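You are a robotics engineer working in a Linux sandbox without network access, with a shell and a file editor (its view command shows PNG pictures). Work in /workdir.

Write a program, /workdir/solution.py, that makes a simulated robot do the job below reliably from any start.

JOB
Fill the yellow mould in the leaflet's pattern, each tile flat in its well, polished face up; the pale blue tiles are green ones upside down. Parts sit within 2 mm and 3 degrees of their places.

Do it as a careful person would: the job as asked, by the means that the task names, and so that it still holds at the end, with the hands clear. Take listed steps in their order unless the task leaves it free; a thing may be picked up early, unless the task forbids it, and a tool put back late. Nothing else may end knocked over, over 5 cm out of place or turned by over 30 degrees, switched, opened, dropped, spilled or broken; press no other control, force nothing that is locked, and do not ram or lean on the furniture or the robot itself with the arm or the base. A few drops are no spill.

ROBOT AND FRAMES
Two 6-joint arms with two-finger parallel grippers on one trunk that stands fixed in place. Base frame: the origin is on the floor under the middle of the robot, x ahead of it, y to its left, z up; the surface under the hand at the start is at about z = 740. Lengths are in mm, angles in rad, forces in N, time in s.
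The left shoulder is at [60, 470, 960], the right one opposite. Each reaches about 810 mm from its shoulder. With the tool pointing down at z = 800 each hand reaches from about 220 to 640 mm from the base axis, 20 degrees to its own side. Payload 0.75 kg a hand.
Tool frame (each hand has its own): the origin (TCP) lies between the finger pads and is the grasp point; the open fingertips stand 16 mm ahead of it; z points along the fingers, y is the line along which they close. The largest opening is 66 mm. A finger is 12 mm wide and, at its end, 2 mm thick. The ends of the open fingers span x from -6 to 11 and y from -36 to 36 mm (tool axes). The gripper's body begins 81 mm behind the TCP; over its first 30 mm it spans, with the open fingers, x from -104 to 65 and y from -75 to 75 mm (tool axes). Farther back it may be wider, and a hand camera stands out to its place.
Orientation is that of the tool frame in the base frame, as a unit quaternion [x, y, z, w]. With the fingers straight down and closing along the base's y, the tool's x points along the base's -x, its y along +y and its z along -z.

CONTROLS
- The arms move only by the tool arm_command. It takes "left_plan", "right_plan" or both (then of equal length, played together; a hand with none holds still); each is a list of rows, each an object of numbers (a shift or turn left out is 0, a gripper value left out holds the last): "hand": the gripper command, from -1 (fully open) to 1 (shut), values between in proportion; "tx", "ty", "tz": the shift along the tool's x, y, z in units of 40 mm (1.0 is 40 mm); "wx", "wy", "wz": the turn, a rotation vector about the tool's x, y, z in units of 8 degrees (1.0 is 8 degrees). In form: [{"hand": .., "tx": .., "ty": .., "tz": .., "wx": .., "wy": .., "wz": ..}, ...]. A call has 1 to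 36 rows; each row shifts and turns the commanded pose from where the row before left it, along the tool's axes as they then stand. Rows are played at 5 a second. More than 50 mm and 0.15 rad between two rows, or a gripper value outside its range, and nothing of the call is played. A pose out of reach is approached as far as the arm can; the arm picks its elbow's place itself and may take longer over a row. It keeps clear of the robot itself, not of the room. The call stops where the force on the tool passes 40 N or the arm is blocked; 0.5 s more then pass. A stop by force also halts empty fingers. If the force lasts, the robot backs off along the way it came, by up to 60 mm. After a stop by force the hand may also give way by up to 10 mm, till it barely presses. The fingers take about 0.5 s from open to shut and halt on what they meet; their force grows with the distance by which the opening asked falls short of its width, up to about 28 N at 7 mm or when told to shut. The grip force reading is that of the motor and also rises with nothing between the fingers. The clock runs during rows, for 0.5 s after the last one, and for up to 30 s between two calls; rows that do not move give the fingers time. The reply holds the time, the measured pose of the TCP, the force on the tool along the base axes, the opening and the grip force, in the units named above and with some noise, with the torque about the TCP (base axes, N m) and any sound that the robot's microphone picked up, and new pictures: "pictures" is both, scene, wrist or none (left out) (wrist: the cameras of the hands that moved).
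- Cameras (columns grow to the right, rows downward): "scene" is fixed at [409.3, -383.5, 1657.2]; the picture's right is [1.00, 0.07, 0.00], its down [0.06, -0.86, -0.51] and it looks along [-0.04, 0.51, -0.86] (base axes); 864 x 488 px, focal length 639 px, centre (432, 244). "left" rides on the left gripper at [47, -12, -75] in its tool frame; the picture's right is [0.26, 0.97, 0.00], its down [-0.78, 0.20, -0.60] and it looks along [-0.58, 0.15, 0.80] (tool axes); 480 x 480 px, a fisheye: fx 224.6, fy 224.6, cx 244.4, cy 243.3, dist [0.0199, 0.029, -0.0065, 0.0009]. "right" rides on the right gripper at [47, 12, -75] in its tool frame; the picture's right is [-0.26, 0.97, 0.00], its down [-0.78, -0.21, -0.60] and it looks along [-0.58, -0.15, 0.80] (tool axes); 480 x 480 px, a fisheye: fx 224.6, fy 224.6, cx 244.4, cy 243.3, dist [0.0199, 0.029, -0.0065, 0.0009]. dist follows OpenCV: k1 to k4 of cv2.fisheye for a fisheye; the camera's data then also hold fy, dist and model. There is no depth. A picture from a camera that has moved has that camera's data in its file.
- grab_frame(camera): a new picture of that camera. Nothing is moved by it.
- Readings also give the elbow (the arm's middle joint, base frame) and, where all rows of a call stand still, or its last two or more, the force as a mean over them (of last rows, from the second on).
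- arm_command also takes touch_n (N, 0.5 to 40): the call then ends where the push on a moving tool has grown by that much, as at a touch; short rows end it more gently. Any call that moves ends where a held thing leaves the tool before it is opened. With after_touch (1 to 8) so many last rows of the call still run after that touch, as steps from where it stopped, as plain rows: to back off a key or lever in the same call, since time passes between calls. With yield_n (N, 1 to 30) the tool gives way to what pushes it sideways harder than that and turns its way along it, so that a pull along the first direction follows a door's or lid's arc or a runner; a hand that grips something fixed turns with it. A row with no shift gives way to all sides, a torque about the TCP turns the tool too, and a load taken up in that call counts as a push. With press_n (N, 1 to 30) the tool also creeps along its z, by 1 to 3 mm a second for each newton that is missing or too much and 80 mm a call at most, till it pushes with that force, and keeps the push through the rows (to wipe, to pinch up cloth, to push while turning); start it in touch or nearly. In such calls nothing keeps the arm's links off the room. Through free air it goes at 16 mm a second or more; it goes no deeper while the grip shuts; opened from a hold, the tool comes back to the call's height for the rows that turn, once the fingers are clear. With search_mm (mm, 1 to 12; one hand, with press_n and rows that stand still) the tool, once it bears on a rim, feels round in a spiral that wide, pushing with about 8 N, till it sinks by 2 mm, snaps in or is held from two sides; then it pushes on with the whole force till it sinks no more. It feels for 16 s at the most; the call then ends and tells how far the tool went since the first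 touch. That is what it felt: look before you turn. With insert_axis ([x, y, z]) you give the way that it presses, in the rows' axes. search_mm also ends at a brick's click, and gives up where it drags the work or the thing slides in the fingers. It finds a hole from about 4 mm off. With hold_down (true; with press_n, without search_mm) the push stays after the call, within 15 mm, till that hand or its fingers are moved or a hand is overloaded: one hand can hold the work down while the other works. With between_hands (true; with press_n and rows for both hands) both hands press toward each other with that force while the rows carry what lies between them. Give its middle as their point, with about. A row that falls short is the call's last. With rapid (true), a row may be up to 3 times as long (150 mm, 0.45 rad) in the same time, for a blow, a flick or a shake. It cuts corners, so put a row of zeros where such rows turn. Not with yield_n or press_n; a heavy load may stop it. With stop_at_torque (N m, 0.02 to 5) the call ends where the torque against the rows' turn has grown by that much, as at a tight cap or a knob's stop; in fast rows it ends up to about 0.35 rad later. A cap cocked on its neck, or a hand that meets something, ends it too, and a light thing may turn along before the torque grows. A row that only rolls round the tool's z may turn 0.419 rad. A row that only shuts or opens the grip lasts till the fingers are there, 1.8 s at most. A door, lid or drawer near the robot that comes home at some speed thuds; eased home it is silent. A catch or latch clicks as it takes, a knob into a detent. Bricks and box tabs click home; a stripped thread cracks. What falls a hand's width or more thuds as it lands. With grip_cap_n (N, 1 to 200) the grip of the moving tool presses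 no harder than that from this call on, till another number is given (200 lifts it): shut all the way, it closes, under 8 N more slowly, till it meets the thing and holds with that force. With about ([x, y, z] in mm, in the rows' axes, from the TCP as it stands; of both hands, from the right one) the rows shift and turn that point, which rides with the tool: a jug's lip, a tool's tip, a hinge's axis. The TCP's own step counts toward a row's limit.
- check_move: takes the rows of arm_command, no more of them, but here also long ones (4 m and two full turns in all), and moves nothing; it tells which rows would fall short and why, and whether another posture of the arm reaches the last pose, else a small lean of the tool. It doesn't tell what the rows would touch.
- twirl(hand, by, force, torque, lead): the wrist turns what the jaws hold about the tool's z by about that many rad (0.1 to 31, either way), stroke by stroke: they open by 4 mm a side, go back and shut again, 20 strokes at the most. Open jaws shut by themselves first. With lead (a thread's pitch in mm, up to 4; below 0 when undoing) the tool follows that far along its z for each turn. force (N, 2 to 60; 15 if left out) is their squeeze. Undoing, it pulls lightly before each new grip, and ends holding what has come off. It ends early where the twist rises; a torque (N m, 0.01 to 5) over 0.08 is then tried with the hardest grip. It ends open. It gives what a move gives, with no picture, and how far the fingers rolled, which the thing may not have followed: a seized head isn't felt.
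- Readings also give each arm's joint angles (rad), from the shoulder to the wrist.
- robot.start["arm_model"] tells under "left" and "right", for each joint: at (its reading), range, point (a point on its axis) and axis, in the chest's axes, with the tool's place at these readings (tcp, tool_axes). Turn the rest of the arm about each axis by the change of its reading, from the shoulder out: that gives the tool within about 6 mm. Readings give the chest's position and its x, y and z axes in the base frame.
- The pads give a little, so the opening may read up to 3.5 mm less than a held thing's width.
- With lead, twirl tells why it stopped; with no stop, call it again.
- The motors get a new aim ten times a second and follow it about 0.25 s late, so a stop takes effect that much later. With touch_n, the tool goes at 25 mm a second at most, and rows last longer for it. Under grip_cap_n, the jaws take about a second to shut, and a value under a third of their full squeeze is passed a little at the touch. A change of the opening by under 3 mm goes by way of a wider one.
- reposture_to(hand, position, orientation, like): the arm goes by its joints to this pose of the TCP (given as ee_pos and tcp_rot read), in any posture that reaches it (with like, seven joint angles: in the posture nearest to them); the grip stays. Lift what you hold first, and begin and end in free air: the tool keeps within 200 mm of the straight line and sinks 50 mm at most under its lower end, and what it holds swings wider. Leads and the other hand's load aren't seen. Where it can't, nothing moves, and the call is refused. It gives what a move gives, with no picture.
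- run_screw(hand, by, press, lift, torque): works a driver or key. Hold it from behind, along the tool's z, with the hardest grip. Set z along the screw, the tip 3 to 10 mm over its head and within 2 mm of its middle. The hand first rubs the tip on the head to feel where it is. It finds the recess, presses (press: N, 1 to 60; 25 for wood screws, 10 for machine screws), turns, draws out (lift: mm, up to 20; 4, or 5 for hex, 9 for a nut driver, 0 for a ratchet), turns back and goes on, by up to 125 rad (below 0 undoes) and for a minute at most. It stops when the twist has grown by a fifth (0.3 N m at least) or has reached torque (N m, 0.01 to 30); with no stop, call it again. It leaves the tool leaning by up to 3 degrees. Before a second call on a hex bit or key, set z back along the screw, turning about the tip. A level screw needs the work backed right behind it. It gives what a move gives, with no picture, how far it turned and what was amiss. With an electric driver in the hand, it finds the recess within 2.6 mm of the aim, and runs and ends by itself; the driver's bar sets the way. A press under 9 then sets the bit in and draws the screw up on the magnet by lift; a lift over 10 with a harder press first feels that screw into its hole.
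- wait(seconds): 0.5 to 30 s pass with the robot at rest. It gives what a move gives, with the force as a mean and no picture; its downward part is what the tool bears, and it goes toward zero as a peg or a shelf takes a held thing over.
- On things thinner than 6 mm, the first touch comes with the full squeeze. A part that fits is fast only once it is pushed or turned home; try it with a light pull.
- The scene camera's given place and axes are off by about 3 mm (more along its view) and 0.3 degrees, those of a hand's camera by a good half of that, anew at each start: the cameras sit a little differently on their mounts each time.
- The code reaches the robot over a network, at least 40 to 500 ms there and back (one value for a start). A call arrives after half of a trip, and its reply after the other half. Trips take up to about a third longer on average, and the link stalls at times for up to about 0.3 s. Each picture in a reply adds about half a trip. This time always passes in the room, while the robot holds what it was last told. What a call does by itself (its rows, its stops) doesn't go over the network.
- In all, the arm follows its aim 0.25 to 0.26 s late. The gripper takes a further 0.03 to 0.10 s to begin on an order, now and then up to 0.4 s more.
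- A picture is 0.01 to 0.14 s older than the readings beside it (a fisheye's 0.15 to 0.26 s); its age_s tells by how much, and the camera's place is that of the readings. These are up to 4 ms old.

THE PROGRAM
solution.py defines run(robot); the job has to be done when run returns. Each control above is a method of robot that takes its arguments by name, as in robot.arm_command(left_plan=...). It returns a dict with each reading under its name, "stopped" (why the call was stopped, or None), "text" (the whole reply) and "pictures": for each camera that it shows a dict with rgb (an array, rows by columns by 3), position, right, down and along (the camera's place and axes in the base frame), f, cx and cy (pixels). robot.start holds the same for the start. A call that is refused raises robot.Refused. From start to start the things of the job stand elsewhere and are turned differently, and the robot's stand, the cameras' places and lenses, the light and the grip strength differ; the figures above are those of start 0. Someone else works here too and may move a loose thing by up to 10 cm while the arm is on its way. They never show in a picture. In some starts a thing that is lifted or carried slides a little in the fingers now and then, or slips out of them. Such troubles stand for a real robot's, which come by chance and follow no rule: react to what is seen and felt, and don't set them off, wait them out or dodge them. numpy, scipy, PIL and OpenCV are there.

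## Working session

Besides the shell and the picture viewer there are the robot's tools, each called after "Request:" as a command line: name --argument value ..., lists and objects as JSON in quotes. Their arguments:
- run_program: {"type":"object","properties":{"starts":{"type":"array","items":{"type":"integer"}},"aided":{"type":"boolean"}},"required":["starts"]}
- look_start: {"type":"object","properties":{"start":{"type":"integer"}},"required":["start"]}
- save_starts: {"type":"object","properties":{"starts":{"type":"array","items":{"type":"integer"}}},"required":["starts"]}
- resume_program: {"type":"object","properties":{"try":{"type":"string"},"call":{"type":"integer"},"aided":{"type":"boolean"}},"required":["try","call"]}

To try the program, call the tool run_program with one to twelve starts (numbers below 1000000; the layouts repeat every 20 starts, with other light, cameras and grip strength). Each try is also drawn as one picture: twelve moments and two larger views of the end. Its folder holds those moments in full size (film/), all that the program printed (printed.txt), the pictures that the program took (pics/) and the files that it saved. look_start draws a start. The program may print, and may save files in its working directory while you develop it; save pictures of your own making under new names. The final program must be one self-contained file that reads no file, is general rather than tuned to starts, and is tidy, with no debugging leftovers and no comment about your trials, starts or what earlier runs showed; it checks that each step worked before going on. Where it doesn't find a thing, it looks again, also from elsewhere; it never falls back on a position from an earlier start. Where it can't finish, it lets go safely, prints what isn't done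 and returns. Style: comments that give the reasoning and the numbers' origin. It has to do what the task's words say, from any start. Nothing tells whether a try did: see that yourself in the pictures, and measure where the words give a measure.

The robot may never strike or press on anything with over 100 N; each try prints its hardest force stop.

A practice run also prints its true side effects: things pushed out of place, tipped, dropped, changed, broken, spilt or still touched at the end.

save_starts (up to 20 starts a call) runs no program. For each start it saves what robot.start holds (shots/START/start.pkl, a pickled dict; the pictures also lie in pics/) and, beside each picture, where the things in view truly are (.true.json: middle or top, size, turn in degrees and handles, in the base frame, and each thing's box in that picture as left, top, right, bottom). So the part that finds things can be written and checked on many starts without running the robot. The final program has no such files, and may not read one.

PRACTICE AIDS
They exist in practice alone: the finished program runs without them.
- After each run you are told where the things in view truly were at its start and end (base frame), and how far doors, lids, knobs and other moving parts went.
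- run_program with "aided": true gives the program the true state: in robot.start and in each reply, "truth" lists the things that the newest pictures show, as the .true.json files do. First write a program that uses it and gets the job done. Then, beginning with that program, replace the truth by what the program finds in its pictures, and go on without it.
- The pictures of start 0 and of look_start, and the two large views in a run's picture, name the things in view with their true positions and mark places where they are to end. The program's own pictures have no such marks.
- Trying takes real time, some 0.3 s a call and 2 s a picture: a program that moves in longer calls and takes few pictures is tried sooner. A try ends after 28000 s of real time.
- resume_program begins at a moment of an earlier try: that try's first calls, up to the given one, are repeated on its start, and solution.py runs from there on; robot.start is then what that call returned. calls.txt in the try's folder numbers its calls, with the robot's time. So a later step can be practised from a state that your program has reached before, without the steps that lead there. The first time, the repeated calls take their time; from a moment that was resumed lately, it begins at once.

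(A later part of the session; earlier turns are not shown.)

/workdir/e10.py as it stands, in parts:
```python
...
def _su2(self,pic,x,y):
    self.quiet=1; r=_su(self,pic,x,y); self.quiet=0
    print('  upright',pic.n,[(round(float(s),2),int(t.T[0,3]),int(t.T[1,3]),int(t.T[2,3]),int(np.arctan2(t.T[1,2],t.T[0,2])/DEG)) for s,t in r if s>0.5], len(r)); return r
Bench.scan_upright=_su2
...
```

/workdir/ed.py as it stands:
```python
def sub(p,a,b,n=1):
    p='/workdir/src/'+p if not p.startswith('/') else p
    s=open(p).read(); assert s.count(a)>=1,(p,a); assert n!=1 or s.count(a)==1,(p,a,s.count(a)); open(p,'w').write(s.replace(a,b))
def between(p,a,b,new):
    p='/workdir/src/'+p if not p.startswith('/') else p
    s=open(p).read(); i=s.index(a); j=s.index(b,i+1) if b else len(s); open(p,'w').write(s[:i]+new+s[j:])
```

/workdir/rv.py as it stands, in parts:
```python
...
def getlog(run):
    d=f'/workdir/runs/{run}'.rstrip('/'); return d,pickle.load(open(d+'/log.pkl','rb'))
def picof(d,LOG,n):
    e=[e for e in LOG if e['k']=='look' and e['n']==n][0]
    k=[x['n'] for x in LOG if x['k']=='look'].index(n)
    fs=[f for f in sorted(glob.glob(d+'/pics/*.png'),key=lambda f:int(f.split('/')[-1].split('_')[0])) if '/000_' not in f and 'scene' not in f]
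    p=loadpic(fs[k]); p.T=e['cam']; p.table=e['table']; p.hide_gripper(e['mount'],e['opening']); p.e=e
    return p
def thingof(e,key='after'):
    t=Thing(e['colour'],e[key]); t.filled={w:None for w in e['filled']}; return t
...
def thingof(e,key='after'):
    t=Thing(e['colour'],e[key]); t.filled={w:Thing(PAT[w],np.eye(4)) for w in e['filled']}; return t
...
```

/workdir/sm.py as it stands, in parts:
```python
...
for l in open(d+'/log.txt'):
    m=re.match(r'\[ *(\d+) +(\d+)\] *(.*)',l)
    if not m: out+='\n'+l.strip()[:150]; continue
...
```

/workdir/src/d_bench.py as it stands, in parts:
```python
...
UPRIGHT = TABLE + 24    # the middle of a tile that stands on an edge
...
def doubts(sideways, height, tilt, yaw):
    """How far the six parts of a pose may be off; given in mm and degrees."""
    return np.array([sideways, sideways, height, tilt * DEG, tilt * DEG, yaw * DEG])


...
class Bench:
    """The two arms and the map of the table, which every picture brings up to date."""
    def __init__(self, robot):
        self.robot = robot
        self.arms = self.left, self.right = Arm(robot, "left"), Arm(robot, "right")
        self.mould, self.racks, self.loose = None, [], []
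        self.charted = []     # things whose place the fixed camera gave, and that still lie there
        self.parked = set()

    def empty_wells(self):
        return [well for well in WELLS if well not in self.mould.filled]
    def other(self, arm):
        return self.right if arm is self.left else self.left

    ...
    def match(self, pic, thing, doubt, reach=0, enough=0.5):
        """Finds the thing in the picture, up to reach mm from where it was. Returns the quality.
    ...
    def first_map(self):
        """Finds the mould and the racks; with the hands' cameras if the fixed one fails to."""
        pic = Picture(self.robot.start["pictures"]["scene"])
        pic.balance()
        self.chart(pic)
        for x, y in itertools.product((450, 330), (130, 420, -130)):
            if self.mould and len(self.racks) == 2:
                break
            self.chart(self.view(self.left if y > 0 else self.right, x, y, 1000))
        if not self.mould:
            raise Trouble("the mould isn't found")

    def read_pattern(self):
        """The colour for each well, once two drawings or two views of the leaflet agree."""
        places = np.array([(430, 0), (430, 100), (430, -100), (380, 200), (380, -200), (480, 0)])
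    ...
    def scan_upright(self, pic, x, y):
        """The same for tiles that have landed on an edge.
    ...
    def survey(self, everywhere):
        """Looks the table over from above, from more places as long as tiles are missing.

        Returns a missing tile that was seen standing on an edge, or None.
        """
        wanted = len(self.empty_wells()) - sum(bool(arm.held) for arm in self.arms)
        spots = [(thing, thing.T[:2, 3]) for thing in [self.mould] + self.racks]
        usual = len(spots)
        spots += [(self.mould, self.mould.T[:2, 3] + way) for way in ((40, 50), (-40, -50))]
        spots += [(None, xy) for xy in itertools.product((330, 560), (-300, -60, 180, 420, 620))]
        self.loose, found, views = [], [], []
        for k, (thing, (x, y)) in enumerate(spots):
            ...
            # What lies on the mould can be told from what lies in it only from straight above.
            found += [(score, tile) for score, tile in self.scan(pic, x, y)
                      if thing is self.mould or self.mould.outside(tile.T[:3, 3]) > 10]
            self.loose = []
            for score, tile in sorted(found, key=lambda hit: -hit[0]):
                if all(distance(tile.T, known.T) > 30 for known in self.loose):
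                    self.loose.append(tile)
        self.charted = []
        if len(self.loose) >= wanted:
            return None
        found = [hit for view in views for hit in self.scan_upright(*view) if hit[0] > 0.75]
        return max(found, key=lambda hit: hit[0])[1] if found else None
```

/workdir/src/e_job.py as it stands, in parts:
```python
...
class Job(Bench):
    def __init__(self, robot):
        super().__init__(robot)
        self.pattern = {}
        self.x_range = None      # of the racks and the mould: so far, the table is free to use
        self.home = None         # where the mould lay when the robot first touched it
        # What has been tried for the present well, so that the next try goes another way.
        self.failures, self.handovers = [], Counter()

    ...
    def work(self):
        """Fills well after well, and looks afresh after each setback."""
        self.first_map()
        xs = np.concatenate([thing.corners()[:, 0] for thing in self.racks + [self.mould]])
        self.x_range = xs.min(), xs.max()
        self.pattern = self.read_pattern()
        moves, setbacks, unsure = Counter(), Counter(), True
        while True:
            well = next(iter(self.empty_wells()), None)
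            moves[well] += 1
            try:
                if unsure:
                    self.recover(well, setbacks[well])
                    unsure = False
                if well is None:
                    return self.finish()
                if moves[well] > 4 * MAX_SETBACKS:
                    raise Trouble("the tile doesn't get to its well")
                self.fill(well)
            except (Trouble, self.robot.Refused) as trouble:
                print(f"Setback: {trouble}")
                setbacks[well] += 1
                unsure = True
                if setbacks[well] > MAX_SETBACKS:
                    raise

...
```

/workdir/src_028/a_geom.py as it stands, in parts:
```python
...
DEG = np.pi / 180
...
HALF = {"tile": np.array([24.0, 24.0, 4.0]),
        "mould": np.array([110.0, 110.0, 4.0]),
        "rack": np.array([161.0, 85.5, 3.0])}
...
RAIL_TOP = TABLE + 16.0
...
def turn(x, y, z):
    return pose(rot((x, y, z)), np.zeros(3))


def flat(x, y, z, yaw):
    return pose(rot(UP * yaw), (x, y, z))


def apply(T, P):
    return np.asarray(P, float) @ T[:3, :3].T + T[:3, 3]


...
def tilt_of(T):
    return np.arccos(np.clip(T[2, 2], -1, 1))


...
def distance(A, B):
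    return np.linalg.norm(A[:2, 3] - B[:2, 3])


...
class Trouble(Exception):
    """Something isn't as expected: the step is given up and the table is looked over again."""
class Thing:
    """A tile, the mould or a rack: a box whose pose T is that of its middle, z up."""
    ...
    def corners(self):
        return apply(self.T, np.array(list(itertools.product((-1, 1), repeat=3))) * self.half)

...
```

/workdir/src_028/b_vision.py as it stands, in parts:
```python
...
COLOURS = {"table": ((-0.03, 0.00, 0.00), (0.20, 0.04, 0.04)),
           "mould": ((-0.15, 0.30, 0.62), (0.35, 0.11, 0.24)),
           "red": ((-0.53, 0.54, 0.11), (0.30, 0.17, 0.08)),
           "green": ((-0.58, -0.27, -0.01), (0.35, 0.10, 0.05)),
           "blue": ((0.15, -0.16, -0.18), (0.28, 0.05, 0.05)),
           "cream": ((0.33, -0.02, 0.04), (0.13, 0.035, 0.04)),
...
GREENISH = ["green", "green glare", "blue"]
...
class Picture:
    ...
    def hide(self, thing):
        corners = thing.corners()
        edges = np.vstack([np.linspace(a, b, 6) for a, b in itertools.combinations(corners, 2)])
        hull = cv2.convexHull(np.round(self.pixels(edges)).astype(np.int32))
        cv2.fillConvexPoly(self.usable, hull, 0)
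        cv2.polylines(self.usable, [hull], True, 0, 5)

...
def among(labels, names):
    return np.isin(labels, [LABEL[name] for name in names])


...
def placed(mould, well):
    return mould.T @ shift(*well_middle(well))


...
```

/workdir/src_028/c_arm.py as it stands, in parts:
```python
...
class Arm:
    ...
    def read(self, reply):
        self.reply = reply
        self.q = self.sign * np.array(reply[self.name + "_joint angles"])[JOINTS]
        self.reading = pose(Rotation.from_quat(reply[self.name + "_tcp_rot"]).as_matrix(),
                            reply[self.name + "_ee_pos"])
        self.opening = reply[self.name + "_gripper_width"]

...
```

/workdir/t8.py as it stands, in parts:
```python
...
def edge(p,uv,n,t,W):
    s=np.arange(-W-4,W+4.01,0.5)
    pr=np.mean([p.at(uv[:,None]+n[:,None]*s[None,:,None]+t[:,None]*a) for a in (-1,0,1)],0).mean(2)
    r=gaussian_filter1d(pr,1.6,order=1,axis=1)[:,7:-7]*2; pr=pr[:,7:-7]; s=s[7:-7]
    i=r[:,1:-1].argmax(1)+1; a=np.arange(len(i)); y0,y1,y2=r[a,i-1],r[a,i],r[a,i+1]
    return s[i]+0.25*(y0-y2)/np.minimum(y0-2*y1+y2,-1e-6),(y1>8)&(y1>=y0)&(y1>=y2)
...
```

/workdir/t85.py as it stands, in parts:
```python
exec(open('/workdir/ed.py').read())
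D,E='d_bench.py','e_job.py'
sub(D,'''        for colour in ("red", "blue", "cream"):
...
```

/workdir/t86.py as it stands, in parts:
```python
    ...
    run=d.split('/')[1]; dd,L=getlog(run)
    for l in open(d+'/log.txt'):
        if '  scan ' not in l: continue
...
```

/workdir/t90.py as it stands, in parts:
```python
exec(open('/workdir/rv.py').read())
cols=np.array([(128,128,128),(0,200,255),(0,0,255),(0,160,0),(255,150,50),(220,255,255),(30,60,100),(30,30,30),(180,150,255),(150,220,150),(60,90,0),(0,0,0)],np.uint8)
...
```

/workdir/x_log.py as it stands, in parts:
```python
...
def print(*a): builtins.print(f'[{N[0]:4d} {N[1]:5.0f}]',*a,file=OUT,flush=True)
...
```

View /workdir/v/a.png

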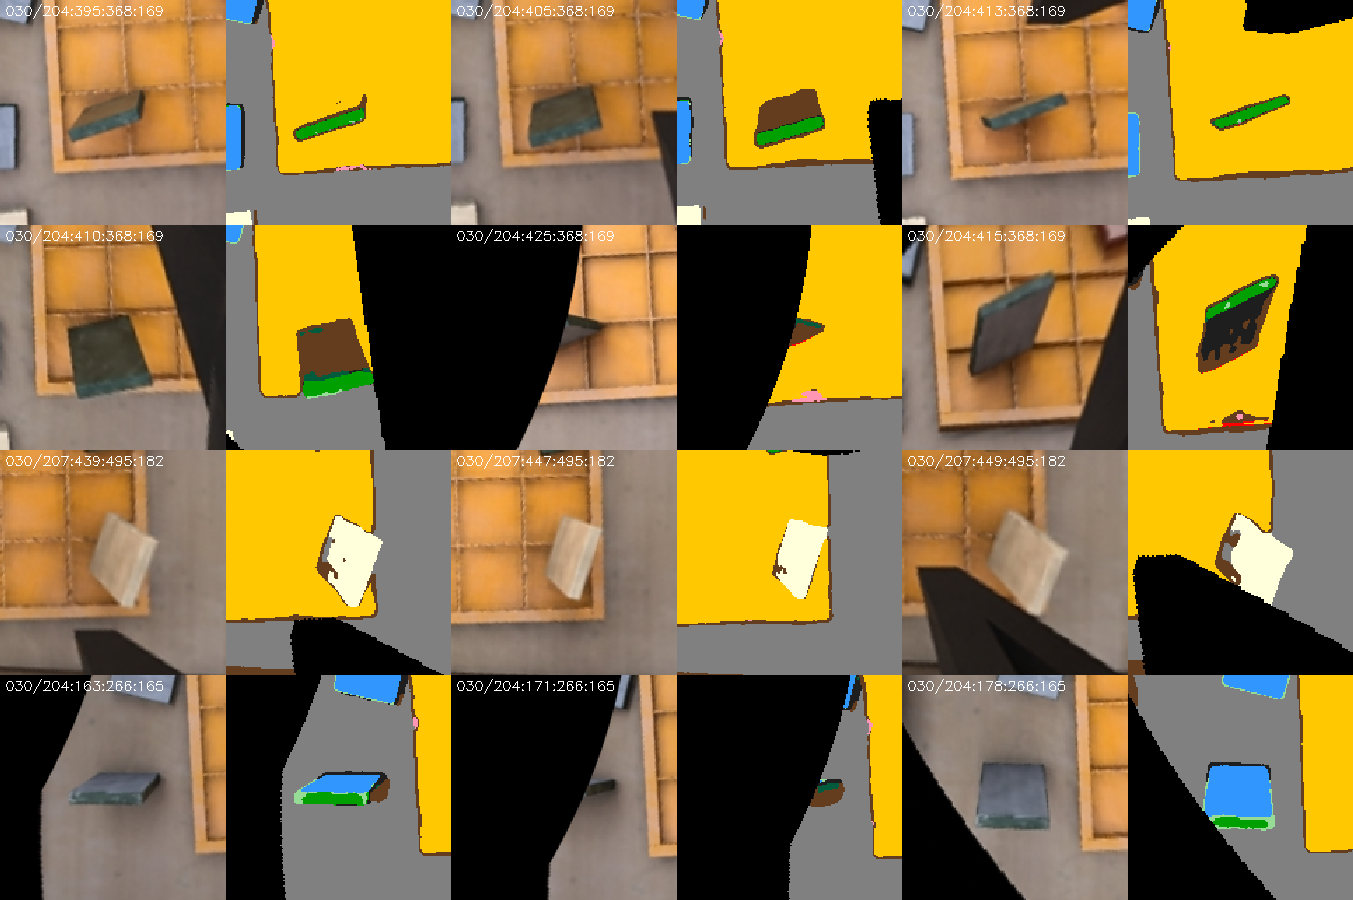

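```bash
cd /workdir && export OMP_NUM_THREADS=1; python3 - <<'E'
exec(open('/workdir/ed.py').read())
between('d_bench.py','    def scan_upright(','    def survey(','''    def scan_upright(self, pic, x, y):
        """The same for tiles that have landed on an edge.

        Their faces are dim and mirror what is near, so their colour tells little. Each patch that
        the map doesn't explain is tried as an upright tile, in every turn that shows a face.
        """
        for well in self.mould.filled:
            pic.hide(Thing("green", placed(self.mould, well)))
        for tile in self.loose:
            if tile.level == RAIL_TOP + 4:
                pic.hide(tile)
        grid, patches, found = np.arange(-230, 231, 2), set(), []
        labels = pic.labels(np.stack(np.broadcast_arrays(x + grid, y + grid[:, None], UPRIGHT), -1))
        for ground in ({"table", "mould"}, {"table", "mould", "rack"}):
            odd = among(labels, set(COLOURS) - ground).astype(np.uint8)
            odd = cv2.morphologyEx(odd, cv2.MORPH_OPEN, np.ones((5, 5)))
            _, _, stats, middles = cv2.connectedComponentsWithStats(odd)
            area = 4 * stats[:, cv2.CC_STAT_AREA]      # that of a face is 2300 mm2
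            middles = (x, y) + grid[0] + 2 * middles[(area > 500) & (area < 3500)]
            patches.update(map(tuple, middles[middles[:, 0] < self.x_range[1]]))   # not the leaflet
        for patch in patches:
            toward = np.arctan2(*(pic.T[:2, 3] - patch)[::-1])
            for yaw in toward + np.arange(-70, 71, 20) * DEG:
                tile = Thing("green", flat(*patch, UPRIGHT, yaw) @ turn(0, np.pi / 2, 0))
                found.append((self.match(pic, tile, doubts(4, 4, 4, 10)), tile))
        return found

''')
E
cat > t91.py <<'E'
exec(open('/workdir/rv.py').read())
import re
def surveys(run):
    d,L=getlog(run.replace('/','_start')); lines=open(d+'/log.txt').read().splitlines(); out=[]
    for l in lines:
        m=re.match(r'\[ *(\d+)',l)
        if not m: continue
        n=int(m.group(1))
        if l.endswith('survey'): n0=n
        if '  loose ' in l: out.append((n0,n,eval(l[l.index('[(',12):]) if '[(' in l else []))
    return d,L,out
for run in sys.argv[2:]:
    d,L,S=surveys(run)
    for n0,n1,loose in S[1:]:
        if sys.argv[1]=='off' and all(t[3]==760 for t in loose): continue
        ms=[e for e in L if e['k']=='match' and n0<e['n']<=n1 and e['score']>0.5]
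        b=Bench.__new__(Bench); b.mould=thingof([e for e in ms if e['colour']=='mould'][-1]); b.racks=[thingof(e) for e in ms if e['colour']=='rack'][:2]
        xs=np.concatenate([t.corners()[:,0] for t in b.racks+[b.mould]]); b.x_range=xs.min(),xs.max(); b.loose=[]
        for c,x,y,lev in loose:
            c=[e for e in L if e['k']=='match' and n0<e['n']<=n1 and e['colour'] not in HALF and abs(e['after'][0,3]-x)<1.1 and abs(e['after'][1,3]-y)<1.1]
            t=thingof(c[0]); t.level=lev; b.loose.append(t)
        print(run,n0,n1,len(loose),[t for t in loose if t[3]!=760]); t0=time.time()
        for e in [e for e in L if e['k']=='look' and n0<e['n']<=n1]:
            p=picof(d,L,e['n']); x,y=p.T[:2,3]+(60,0)
            r=sorted(b.scan_upright(p,x,y),key=lambda h:-h[0]); keep=[]
            for s,t in r:
                if s>0.6 and all(distance(t.T,k.T)>20 for _,k in keep): keep.append((s,t))
            if keep: print('    ',e['n'],[(round(float(s),2),int(t.T[0,3]),int(t.T[1,3]),int(t.T[2,3]),round(tilt_of(t.T)/DEG)) for s,t in keep])
        print('    time %.0f'%(time.time()-t0))
E
(timeout 560 python3 t91.py all 030/204 > o1.txt 2>&1 &  timeout 560 python3 t91.py all 030/207 > o2.txt 2>&1; wait); cat o1.txt o2.txt | cut -c1-200
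```

```text
030/204 80 117 15 [('b', 286, 77, 744.0), ('b', 263, 184, 744.0)]
     83 [(0.77, 270, 164, 762, 90)]
     91 [(0.6, 472, 82, 764, 87)]
     93 [(0.82, 271, 163, 758, 89)]
     96 [(1.0, 469, -237, 762, 83)]
     98 [(0.8, 264, 165, 766, 89)]
     110 [(1.0, 465, 93, 765, 92)]
     113 [(0.85, 470, 81, 767, 87)]
     117 [(0.64, 433, 464, 765, 87)]
    time 27
030/204 122 158 15 [('b', 286, 76, 744.0), ('r', 465, 57, None)]
     124 [(0.91, 270, 163, 760, 90)]
     129 [(0.61, 284, 60, 764, 92)]
     134 [(0.89, 273, 161, 765, 91)]
     137 [(1.0, 469, -237, 762, 83)]
     139 [(0.97, 265, 165, 766, 91)]
     142 [(0.91, 273, 165, 763, 91)]
     144 [(0.77, 264, 174, 773, 93)]
    time 20
030/204 161 178 16 [('b', 284, 77, 744.0), ('r', 466, 57, None), ('b', 263, 183, 744.0)]
     163 [(0.66, 269, 164, 763, 91)]
     176 [(1.0, 468, -238, 762, 83)]
     178 [(0.76, 264, 166, 765, 89)]
    time 15
030/204 233 269 13 [('b', 284, 78, 744.0), ('r', 463, 56, None)]
     235 [(1.0, 276, 249, 759, 91), (0.83, 268, 165, 760, 90)]
     237 [(0.95, 361, 164, 769, 89)]
     245 [(0.97, 367, 169, 764, 92), (0.97, 276, 251, 754, 90), (0.94, 272, 162, 765, 91)]
     248 [(1.0, 467, -237, 762, 83)]
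     250 [(0.97, 264, 165, 766, 91), (0.91, 361, 175, 768, 93)]
     253 [(1.0, 281, 247, 760, 90), (0.97, 185, 62, 763, 106), (0.9, 274, 165, 762, 91)]
     255 [(0.68, 272, 251, 756, 88), (0.66, 262, 179, 769, 92)]
    time 27
030/204 274 310 14 [('b', 284, 78, 744.0), ('c', 280, 273, 744.0), ('r', 463, 57, None)]
     276 [(0.91, 268, 165, 760, 90)]
     278 [(0.96, 362, 164, 766, 89)]
     286 [(1.0, 367, 169, 764, 92), (0.82, 270, 165, 759, 90)]
     291 [(0.91, 360, 175, 768, 93), (0.88, 264, 165, 766, 91)]
     296 [(0.73, 269, 475, 764, 93)]
    time 27
030/204 313 349 14 [('c', 280, 273, 744.0), ('b', 284, 78, 744.0), ('r', 465, 57, None)]
     315 [(0.89, 269, 165, 761, 90)]
     317 [(0.91, 362, 165, 768, 89)]
     320 [(0.68, 605, -113, 770, 94), (0.66, 284, 60, 765, 90)]
     325 [(1.0, 367, 169, 764, 92), (0.82, 270, 164, 759, 90), (0.67, 281, 256, 764, 94)]
     328 [(1.0, 462, -238, 762, 84)]
     330 [(0.96, 360, 172, 762, 90), (0.92, 264, 165, 767, 91)]
    time 28
030/204 354 390 15 [('b', 270, 190, 744.0), ('b', 284, 77, 744.0), ('c', 281, 273, 744.0), ('r', 461, 57, None)]
     358 [(1.0, 362, 166, 768, 88)]
     361 [(0.64, 600, -136, 770, 96)]
     366 [(0.91, 367, 169, 764, 92)]
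     371 [(0.87, 361, 172, 762, 90)]
    time 32
030/204 393 429 15 [('b', 269, 191, 744.0), ('r', 465, 57, None), ('b', 283, 78, 744.0), ('c', 280, 273, 744.0)]
     395 [(0.71, 363, 171, 758, 91)]
     397 [(0.92, 363, 165, 768, 89)]
     405 [(0.89, 367, 169, 765, 92)]
     410 [(0.91, 360, 175, 768, 93)]
     417 [(0.66, 533, 740, 761, 93)]
    time 28
030/204 432 468 15 [('b', 270, 191, 744.0), ('b', 284, 78, 744.0), ('c', 281, 274, 744.0), ('r', 463, 56, None)]
     434 [(0.85, 366, 169, 764, 92)]
     436 [(1.0, 362, 165, 769, 89)]
     444 [(0.89, 367, 169, 765, 92)]
     447 [(1.0, 473, -229, 763, 97)]
     449 [(0.91, 361, 175, 768, 93)]
     454 [(0.85, 277, 472, 764, 88)]
     456 [(0.66, 505, 742, 764, 88)]
    time 26
030/207 88 125 15 [('b', 342, 125, None)]
     91 [(0.88, 420, -32, 760, 90)]
     96 [(0.94, 419, -29, 763, 90)]
     99 [(0.81, 420, -33, 760, 90)]
     101 [(0.85, 420, -30, 760, 92)]
     104 [(1.0, 471, -257, 763, 103)]
     106 [(0.82, 420, -28, 765, 92)]
     113 [(0.66, 352, 433, 763, 88)]
     118 [(0.93, 420, -24, 763, 91)]
    time 19
030/207 128 164 15 [('b', 343, 126, None)]
     130 [(0.8, 420, -31, 761, 90)]
     135 [(0.95, 418, -34, 764, 89)]
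     138 [(0.97, 421, -33, 760, 90)]
     140 [(0.9, 420, -29, 760, 91)]
     143 [(1.0, 439, -251, 763, 103), (1.0, 506, -263, 763, 103)]
     145 [(0.89, 419, -28, 766, 92)]
     157 [(0.93, 420, -25, 763, 91)]
    time 21
030/207 167 203 15 [('b', 342, 124, None)]
     169 [(0.88, 420, -31, 760, 91)]
     174 [(0.97, 419, -32, 763, 89)]
     177 [(0.97, 420, -33, 759, 89)]
     179 [(0.86, 420, -29, 760, 91)]
     182 [(1.0, 473, -258, 763, 103)]
     184 [(0.86, 419, -28, 766, 91)]
     196 [(0.94, 420, -25, 763, 91)]
    time 18
030/207 206 242 15 [('b', 342, 123, None)]
     208 [(0.69, 420, -31, 761, 90)]
     213 [(0.88, 418, -35, 763, 90)]
     216 [(0.97, 420, -34, 759, 90), (0.71, 413, -53, 765, 85)]
     218 [(0.89, 420, -30, 760, 91)]
     221 [(1.0, 517, -266, 763, 103), (1.0, 441, -252, 763, 103)]
     223 [(0.83, 419, -27, 766, 92)]
     235 [(0.94, 420, -25, 763, 91)]
    time 21
030/207 248 256 16 [('b', 343, 124, None), ('b', 449, -34, 744.0)]
    time 4
030/207 312 349 15 [('b', 343, 125, None), ('b', 447, -34, 744.0), ('g', 499, 74, None), ('c', 510, 184, None)]
     315 [(0.9, 502, 179, 763, 93), (0.81, 387, -36, 765, 90)]
     317 [(0.75, 501, 165, 760, 86)]
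     323 [(1.0, 498, 175, 766, 88), (0.78, 385, -32, 758, 91)]
     325 [(0.94, 385, -25, 760, 90)]
     328 [(1.0, 470, -257, 763, 103)]
     330 [(0.94, 386, -22, 763, 91)]
     333 [(0.9, 504, 175, 764, 93), (0.76, 383, -21, 767, 90)]
     345 [(1.0, 497, 175, 766, 87)]
    time 36
030/207 352 388 15 [('b', 342, 125, None), ('b', 449, -34, 744.0), ('g', 500, 74, None), ('c', 509, 184, None)]
     354 [(0.9, 501, 178, 764, 93), (0.78, 387, -36, 764, 91)]
     359 [(1.0, 385, -24, 762, 90)]
     362 [(0.9, 499, 176, 766, 90), (0.79, 385, -32, 757, 90)]
     364 [(0.97, 385, -24, 761, 91)]
     367 [(1.0, 436, -251, 762, 103), (1.0, 508, -264, 763, 103)]
     369 [(1.0, 387, -22, 761, 91)]
     372 [(0.9, 504, 175, 764, 93), (0.71, 383, -14, 765, 91)]
     384 [(0.9, 497, 175, 766, 88)]
    time 43
030/207 397 434 15 [('b', 342, 124, None), ('g', 500, 73, None), ('b', 446, -34, 744.0), ('b', 358, -29, 744.0)]
     400 [(1.0, 500, 177, 763, 88)]
     408 [(1.0, 497, 175, 766, 88)]
     410 [(0.73, 503, 179, 759, 86)]
     413 [(1.0, 483, -259, 763, 104)]
     418 [(1.0, 503, 175, 763, 87)]
     430 [(1.0, 497, 175, 766, 88)]
    time 35
030/207 437 449 16 [('b', 343, 125, None), ('b', 358, -29, 744.0), ('g', 499, 74, None), ('b', 448, -34, 744.0), ('c', 509, 184, None)]
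     439 [(0.9, 502, 179, 762, 93)]
     447 [(1.0, 498, 175, 766, 88)]
    time 20
```

```bash
cd /workdir && export OMP_NUM_THREADS=1; python3 - <<'E'
exec(open('/workdir/ed.py').read())
between('d_bench.py','    def scan_upright(','    def survey(','''    def scan_upright(self, pic, x, y):
        """The tiles that this picture shows standing on an edge, as one that falls upright may.

        Their faces are dim and mirror what is near; only the top edge keeps its colour. So each
        patch that the map doesn't explain is tried as such a tile, in every turn that shows a face.
        """
        for well in self.mould.filled:
            pic.hide(Thing("green", placed(self.mould, well)))
        for tile in self.loose:
            if tile.level == RAIL_TOP + 4:
                pic.hide(tile)
        grid, patches, found = np.arange(-230, 231, 2), set(), []
        labels = pic.labels(np.stack(np.broadcast_arrays(x + grid, y + grid[:, None], UPRIGHT), -1))
        for ground in ({"table", "mould"}, {"table", "mould", "rack"}):
            odd = among(labels, set(COLOURS) - ground).astype(np.uint8)
            odd = cv2.morphologyEx(odd, cv2.MORPH_OPEN, np.ones((5, 5)))
            _, _, stats, middles = cv2.connectedComponentsWithStats(odd)
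            area = 4 * stats[:, cv2.CC_STAT_AREA]      # that of a face is 2300 mm2
            middles = (x, y) + grid[0] + 2 * middles[(area > 500) & (area < 3500)]
            patches.update(map(tuple, middles[middles[:, 0] < self.x_range[1]]))   # not the leaflet
        top = np.linspace([(-24, -20, 0)], [(-24, 20, 0)], 9)
        for patch, askew in itertools.product(patches, np.arange(-70, 71, 20) * DEG):
            yaw = np.arctan2(*(pic.T[:2, 3] - patch)[::-1]) + askew
            tile = Thing("green", flat(*patch, UPRIGHT, yaw) @ turn(0, np.pi / 2, 0))
            tile.level = None
            if self.match(pic, tile, doubts(4, 4, 4, 10)) > 0.75:     # a lying tile gets up to 0.7
                colours = pic.labels(apply(tile.T, top))
                found += [tile] * int(among(colours, GREENISH + ["red", "cream"]).mean() > 0.5)
        return found

''')
between('d_bench.py','''        if len(self.loose) >= wanted:
            return None''',None,'''        if len(self.loose) < wanted or everywhere:
            upright = [self.scan_upright(*view) for view in views]
            for some, others in itertools.combinations(upright, 2):
                for tile in some:
                    if any(distance(tile.T, other.T) < 20 for other in others):
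                        return tile
        return None
''')
sub('d_bench.py','''        Returns a missing tile that was seen standing on an edge, or None.''','''        Returns a missing tile that two views show standing on an edge, or None.''')
sub('d_bench.py','''        self.parked = set()

''','''        self.x_range = None   # of the racks and the mould: so far, the table is free to use
        self.parked = set()

''')
sub('d_bench.py','''            raise Trouble("the mould isn't found")
''','''            raise Trouble("the mould isn't found")
        xs = np.concatenate([thing.corners()[:, 0] for thing in self.racks + [self.mould]])
        self.x_range = xs.min(), xs.max()
''')
sub('e_job.py','''        self.x_range = None      # of the racks and the mould: so far, the table is free to use
''','')
sub('e_job.py','''        xs = np.concatenate([thing.corners()[:, 0] for thing in self.racks + [self.mould]])
        self.x_range = xs.min(), xs.max()
''','')
sub('/workdir/e10.py',"[(round(float(s),2),int(t.T[0,3]),int(t.T[1,3]),int(t.T[2,3]),int(np.arctan2(t.T[1,2],t.T[0,2])/DEG)) for s,t in r if s>0.5], len(r))","sorted({(int(t.T[0,3]/5)*5,int(t.T[1,3]/5)*5) for t in r}), len(r))")
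sub('/workdir/t91.py',"r=sorted(b.scan_upright(p,x,y),key=lambda h:-h[0])","r=[(1,t) for t in b.scan_upright(p,x,y)]")
sub('/workdir/t91.py',"for n0,n1,loose in S[1:]:","for n0,n1,loose in S[1::2]:")
E
awk 'length>100' src/*.py; tail -42 src/d_bench.py; (timeout 500 python3 t91.py all 030/204 > o1.txt 2>&1 &  timeout 500 python3 t91.py all 030/207 > o2.txt 2>&1; wait); cat o1.txt o2.txt | cut -c1-150
```

```text
            yaw = np.arctan2(*(pic.T[:2, 3] - patch)[::-1]) + askew
            tile = Thing("green", flat(*patch, UPRIGHT, yaw) @ turn(0, np.pi / 2, 0))
            tile.level = None
            if self.match(pic, tile, doubts(4, 4, 4, 10)) > 0.75:     # a lying tile gets up to 0.7
                colours = pic.labels(apply(tile.T, top))
                found += [tile] * int(among(colours, GREENISH + ["red", "cream"]).mean() > 0.5)
        return found

    def survey(self, everywhere):
        """Looks the table over from above, from more places as long as tiles are missing.

        Returns a missing tile that two views show standing on an edge, or None.
        """
        wanted = len(self.empty_wells()) - sum(bool(arm.held) for arm in self.arms)
        spots = [(thing, thing.T[:2, 3]) for thing in [self.mould] + self.racks]
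        usual = len(spots)
        spots += [(self.mould, self.mould.T[:2, 3] + way) for way in ((40, 50), (-40, -50))]
        spots += [(None, xy) for xy in itertools.product((330, 560), (-300, -60, 180, 420, 620))]
        self.loose, found, views = [], [], []
        for k, (thing, (x, y)) in enumerate(spots):
            if k >= usual and len(self.loose) >= wanted and not everywhere:
                break
            arm = self.left if y > 0 or thing is self.mould else self.right
            pic = self.view(arm, x, y)
            if thing:
                self.sight(arm, thing, 60, pic)
            views.append((pic, x, y))
            # What lies on the mould can be told from what lies in it only from straight above.
            found += [(score, tile) for score, tile in self.scan(pic, x, y)
                      if thing is self.mould or self.mould.outside(tile.T[:3, 3]) > 10]
            self.loose = []
            for score, tile in sorted(found, key=lambda hit: -hit[0]):
                if all(distance(tile.T, known.T) > 30 for known in self.loose):
                    self.loose.append(tile)
        self.charted = []
        if len(self.loose) < wanted or everywhere:
            upright = [self.scan_upright(*view) for view in views]
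            for some, others in itertools.combinations(upright, 2):
                for tile in some:
                    if any(distance(tile.T, other.T) < 20 for other in others):
                        return tile
        return None
030/204 80 117 15 [('b', 286, 77, 744.0), ('b', 263, 184, 744.0)]
     83 [(1.0, 270, 164, 762, 90)]
     93 [(1.0, 271, 163, 758, 89)]
     98 [(1.0, 264, 165, 766, 89)]
     110 [(1.0, 465, 93, 765, 92)]
     113 [(1.0, 470, 81, 767, 87)]
    time 26
030/204 161 178 16 [('b', 284, 77, 744.0), ('r', 466, 57, None), ('b', 263, 183, 744.0)]
     178 [(1.0, 264, 166, 765, 89)]
    time 17
030/204 274 310 14 [('b', 284, 78, 744.0), ('c', 280, 273, 744.0), ('r', 463, 57, None)]
     276 [(1.0, 268, 165, 760, 90)]
     278 [(1.0, 362, 165, 768, 89)]
     286 [(1.0, 270, 165, 759, 89), (1.0, 367, 169, 764, 92)]
     291 [(1.0, 360, 175, 768, 93), (1.0, 264, 165, 766, 91)]
    time 27
030/204 354 390 15 [('b', 270, 190, 744.0), ('b', 284, 77, 744.0), ('c', 281, 273, 744.0), ('r', 461, 57, None)]
     358 [(1.0, 362, 166, 768, 88)]
     366 [(1.0, 367, 169, 764, 92)]
    time 25
030/204 432 468 15 [('b', 270, 191, 744.0), ('b', 284, 78, 744.0), ('c', 281, 274, 744.0), ('r', 463, 56, None)]
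     434 [(1.0, 366, 169, 764, 92)]
     444 [(1.0, 367, 169, 765, 92)]
     449 [(1.0, 361, 175, 768, 93)]
    time 22
030/207 88 125 15 [('b', 342, 125, None)]
     91 [(1.0, 420, -32, 760, 90)]
     96 [(1.0, 419, -29, 763, 90)]
     99 [(1.0, 420, -33, 760, 90)]
     106 [(1.0, 420, -28, 765, 92)]
     118 [(1.0, 420, -24, 763, 91)]
    time 21
030/207 167 203 15 [('b', 342, 124, None)]
     169 [(1.0, 420, -31, 760, 91)]
     174 [(1.0, 419, -31, 763, 90)]
     177 [(1.0, 420, -33, 759, 89)]
     184 [(1.0, 419, -28, 766, 91)]
     196 [(1.0, 420, -25, 763, 91)]
    time 19
030/207 248 256 16 [('b', 343, 124, None), ('b', 449, -34, 744.0)]
    time 4
030/207 352 388 15 [('b', 342, 125, None), ('b', 449, -34, 744.0), ('g', 500, 74, None), ('c', 509, 184, None)]
     354 [(1.0, 501, 178, 764, 93), (1.0, 387, -36, 764, 91)]
     359 [(1.0, 385, -24, 762, 90)]
     362 [(1.0, 499, 176, 766, 90), (1.0, 385, -32, 757, 90)]
     364 [(1.0, 385, -24, 761, 91)]
     369 [(1.0, 387, -22, 761, 91)]
     372 [(1.0, 504, 175, 764, 93)]
     384 [(1.0, 497, 175, 766, 88)]
    time 36
030/207 437 449 16 [('b', 343, 125, None), ('b', 358, -29, 744.0), ('g', 499, 74, None), ('b', 448, -34, 744.0), ('c', 509, 184, None)]
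     439 [(1.0, 502, 179, 762, 93)]
     447 [(1.0, 498, 175, 766, 88)]
    time 19
```

```bash
cd /workdir && ls && wc -l src/*.py && cat build.py && cat e10.py
```

```text
__pycache__
base.py
build.py
dev.py
e1.py
e10.py
e2.py
e3.py
e4.py
e5.py
e6.py
e7.py
e8.py
e9.py
ed.py
ends.py
final_029.py
kin0.py
lg.sh
mont.py
o1.txt
o2.txt
p1.py
pics
pl.py
racks.pkl
runs
rv.py
shots
sm.py
solution.py
sq.py
src
src_012
src_014
src_016
src_017
src_018
src_019
src_022
src_023
src_025
src_026
src_028
start0
t1.py
t10.py
t11.py
t12.py
t13.py
t14.py
t15.py
t16.py
t17.py
t18.py
t19.py
t2.py
t20.py
t21.py
t22.py
t23.py
t24.py
t25.py
t26.py
t27.py
t28.py
t29.py
t3.py
t30.py
t31.py
t32.py
t33.py
t34.py
t35.py
t36.py
t37.py
t38.py
t39.py
t4.py
t40.py
t41.py
t42.py
t43.py
t44.py
t45.py
t46.py
t47.py
t48.py
t49.py
t5.py
t50.py
t51.py
t52.py
t53.py
t54.py
t55.py
t56.py
t57.py
t58.py
t59.py
t6.py
t60.py
t61.py
t62.py
t63.py
t64.py
t65.py
t66.py
t67.py
t68.py
t69.py
t7.py
t70.py
t71.py
t72.py
t73.py
t74.py
t75.py
t76.py
t77.py
t78.py
t79.py
t8.py
t80.py
t81.py
t82.py
t83.py
t84.py
t85.py
t86.py
t87.py
t88.py
t89.py
t9.py
t90.py
t91.py
tr.sh
truth.py
v
vis0.py
vs.py
x_log.py
  143 src/a_geom.py
  415 src/b_vision.py
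  279 src/c_arm.py
  342 src/d_bench.py
  668 src/e_job.py
 1847 total
import sys,glob
parts=sorted(glob.glob('src/[a-y]_*.py'))+sys.argv[1:]
open('solution.py','w').write(''.join(open(p).read() for p in parts))


# ---- practice harness: stands tiles on edge, then lets recover() deal with them
_su=Bench.scan_upright
def _su2(self,pic,x,y):
    self.quiet=1; r=_su(self,pic,x,y); self.quiet=0
    print('  upright',pic.n,sorted({(int(t.T[0,3]/5)*5,int(t.T[1,3]/5)*5) for t in r}), len(r)); return r
Bench.scan_upright=_su2
@patch(Job,'topple')
def _(old,self,tile):
    print('  topple',tile.T[:3,3],tile.T[:3,2]); old(self,tile)
def stand(self,colour,rng):
    global BODY
    tiles=[t for t in self.loose if t.colour==colour and t.level]
    opts=[(self.best_side(a,t.T,-45*DEG,t)[0],i,j) for i,a in enumerate(self.arms) for j,t in enumerate(tiles)]
    e,i,j=min(opts); arm,tile=self.arms[i],tiles[j]
    if e==np.inf: print('cannot stand',colour); return
    self.pick(arm,tile,-45*DEG); self.look(arm)
    keep=BODY; BODY=BODY*(0.7,1,1)
    try:
        for _ in range(3000):
            x,y,yaw=rng.uniform(self.x_range[0]+40,520),rng.uniform(-250,350),rng.uniform(-np.pi,np.pi)
            room=min(t.outside((x,y)) for t in self.racks+[self.mould]+self.loose+self.stood)
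            inm=self.mould.outside((x,y))<-30 and rng.random()<0.15 and all(t.outside((x,y))>60 for t in self.stood)
            if not (30<room<110 or inm): continue
            spot=flat(x,y,TABLE+0.2+7.4*inm,yaw); G=spot@holding(arm,np.pi/2)
            if G[2,2]>0: print('wrong way'); 
            low=apply(G,keep); lim=[max([TABLE]+[t.corners()[:,2].max()+10*(t.kind=='rack') for t in self.racks+[self.mould]+self.loose+self.stood if t.outside(p)<40]) for p in low]
            if arm.effort(G,raised(G,70))<6 and np.all(low[:,2]>np.array(lim)+6): break
        else: raise Trouble('no place to stand')
        print('STAND',colour,round(x),round(y),inm,'normal',(G@arm.grasp)[:3,2])
        self.go(arm,raised(G,70)); self.look(arm); G=spot@holding(arm,np.pi/2)
        arm.step(raised(G,15))
        with suppress(Trouble): arm.settle(raised(G,-0.8),(3,3,0.7,1.0),np.eye(3),6)
        self.let_go(arm,-70*G[:3,2]); arm.step(raised(arm.pose,60))
        self.stood.append(Thing('green',flat(x,y,TABLE+50,0)))
    finally: BODY=keep
def work(self):
    self.first_map()
    xs = np.concatenate([thing.corners()[:, 0] for thing in self.racks + [self.mould]])
    self.x_range = xs.min(), xs.max()
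    self.pattern = self.read_pattern()
    self.recover(WELLS[0],0); rng=np.random.default_rng(int(self.robot.start['left_ee_pos'][0]*10))
    for colours in (('green','blue','red'),('blue','green','cream')):
        self.stood=[]
        for c in colours:
            try: stand(self,c,rng)
            except Trouble as t:
                print('harness trouble',t); self.back_off()
                for a in self.arms:
                    if a.held: self.set_down(a,None)
        for k in range(4):
            try: self.recover(WELLS[0],0)
            except Trouble as t: print('Setback',t)
            if len(self.loose)>=16: break
        print('ROUND DONE',len(self.loose))
Job.work=work
```

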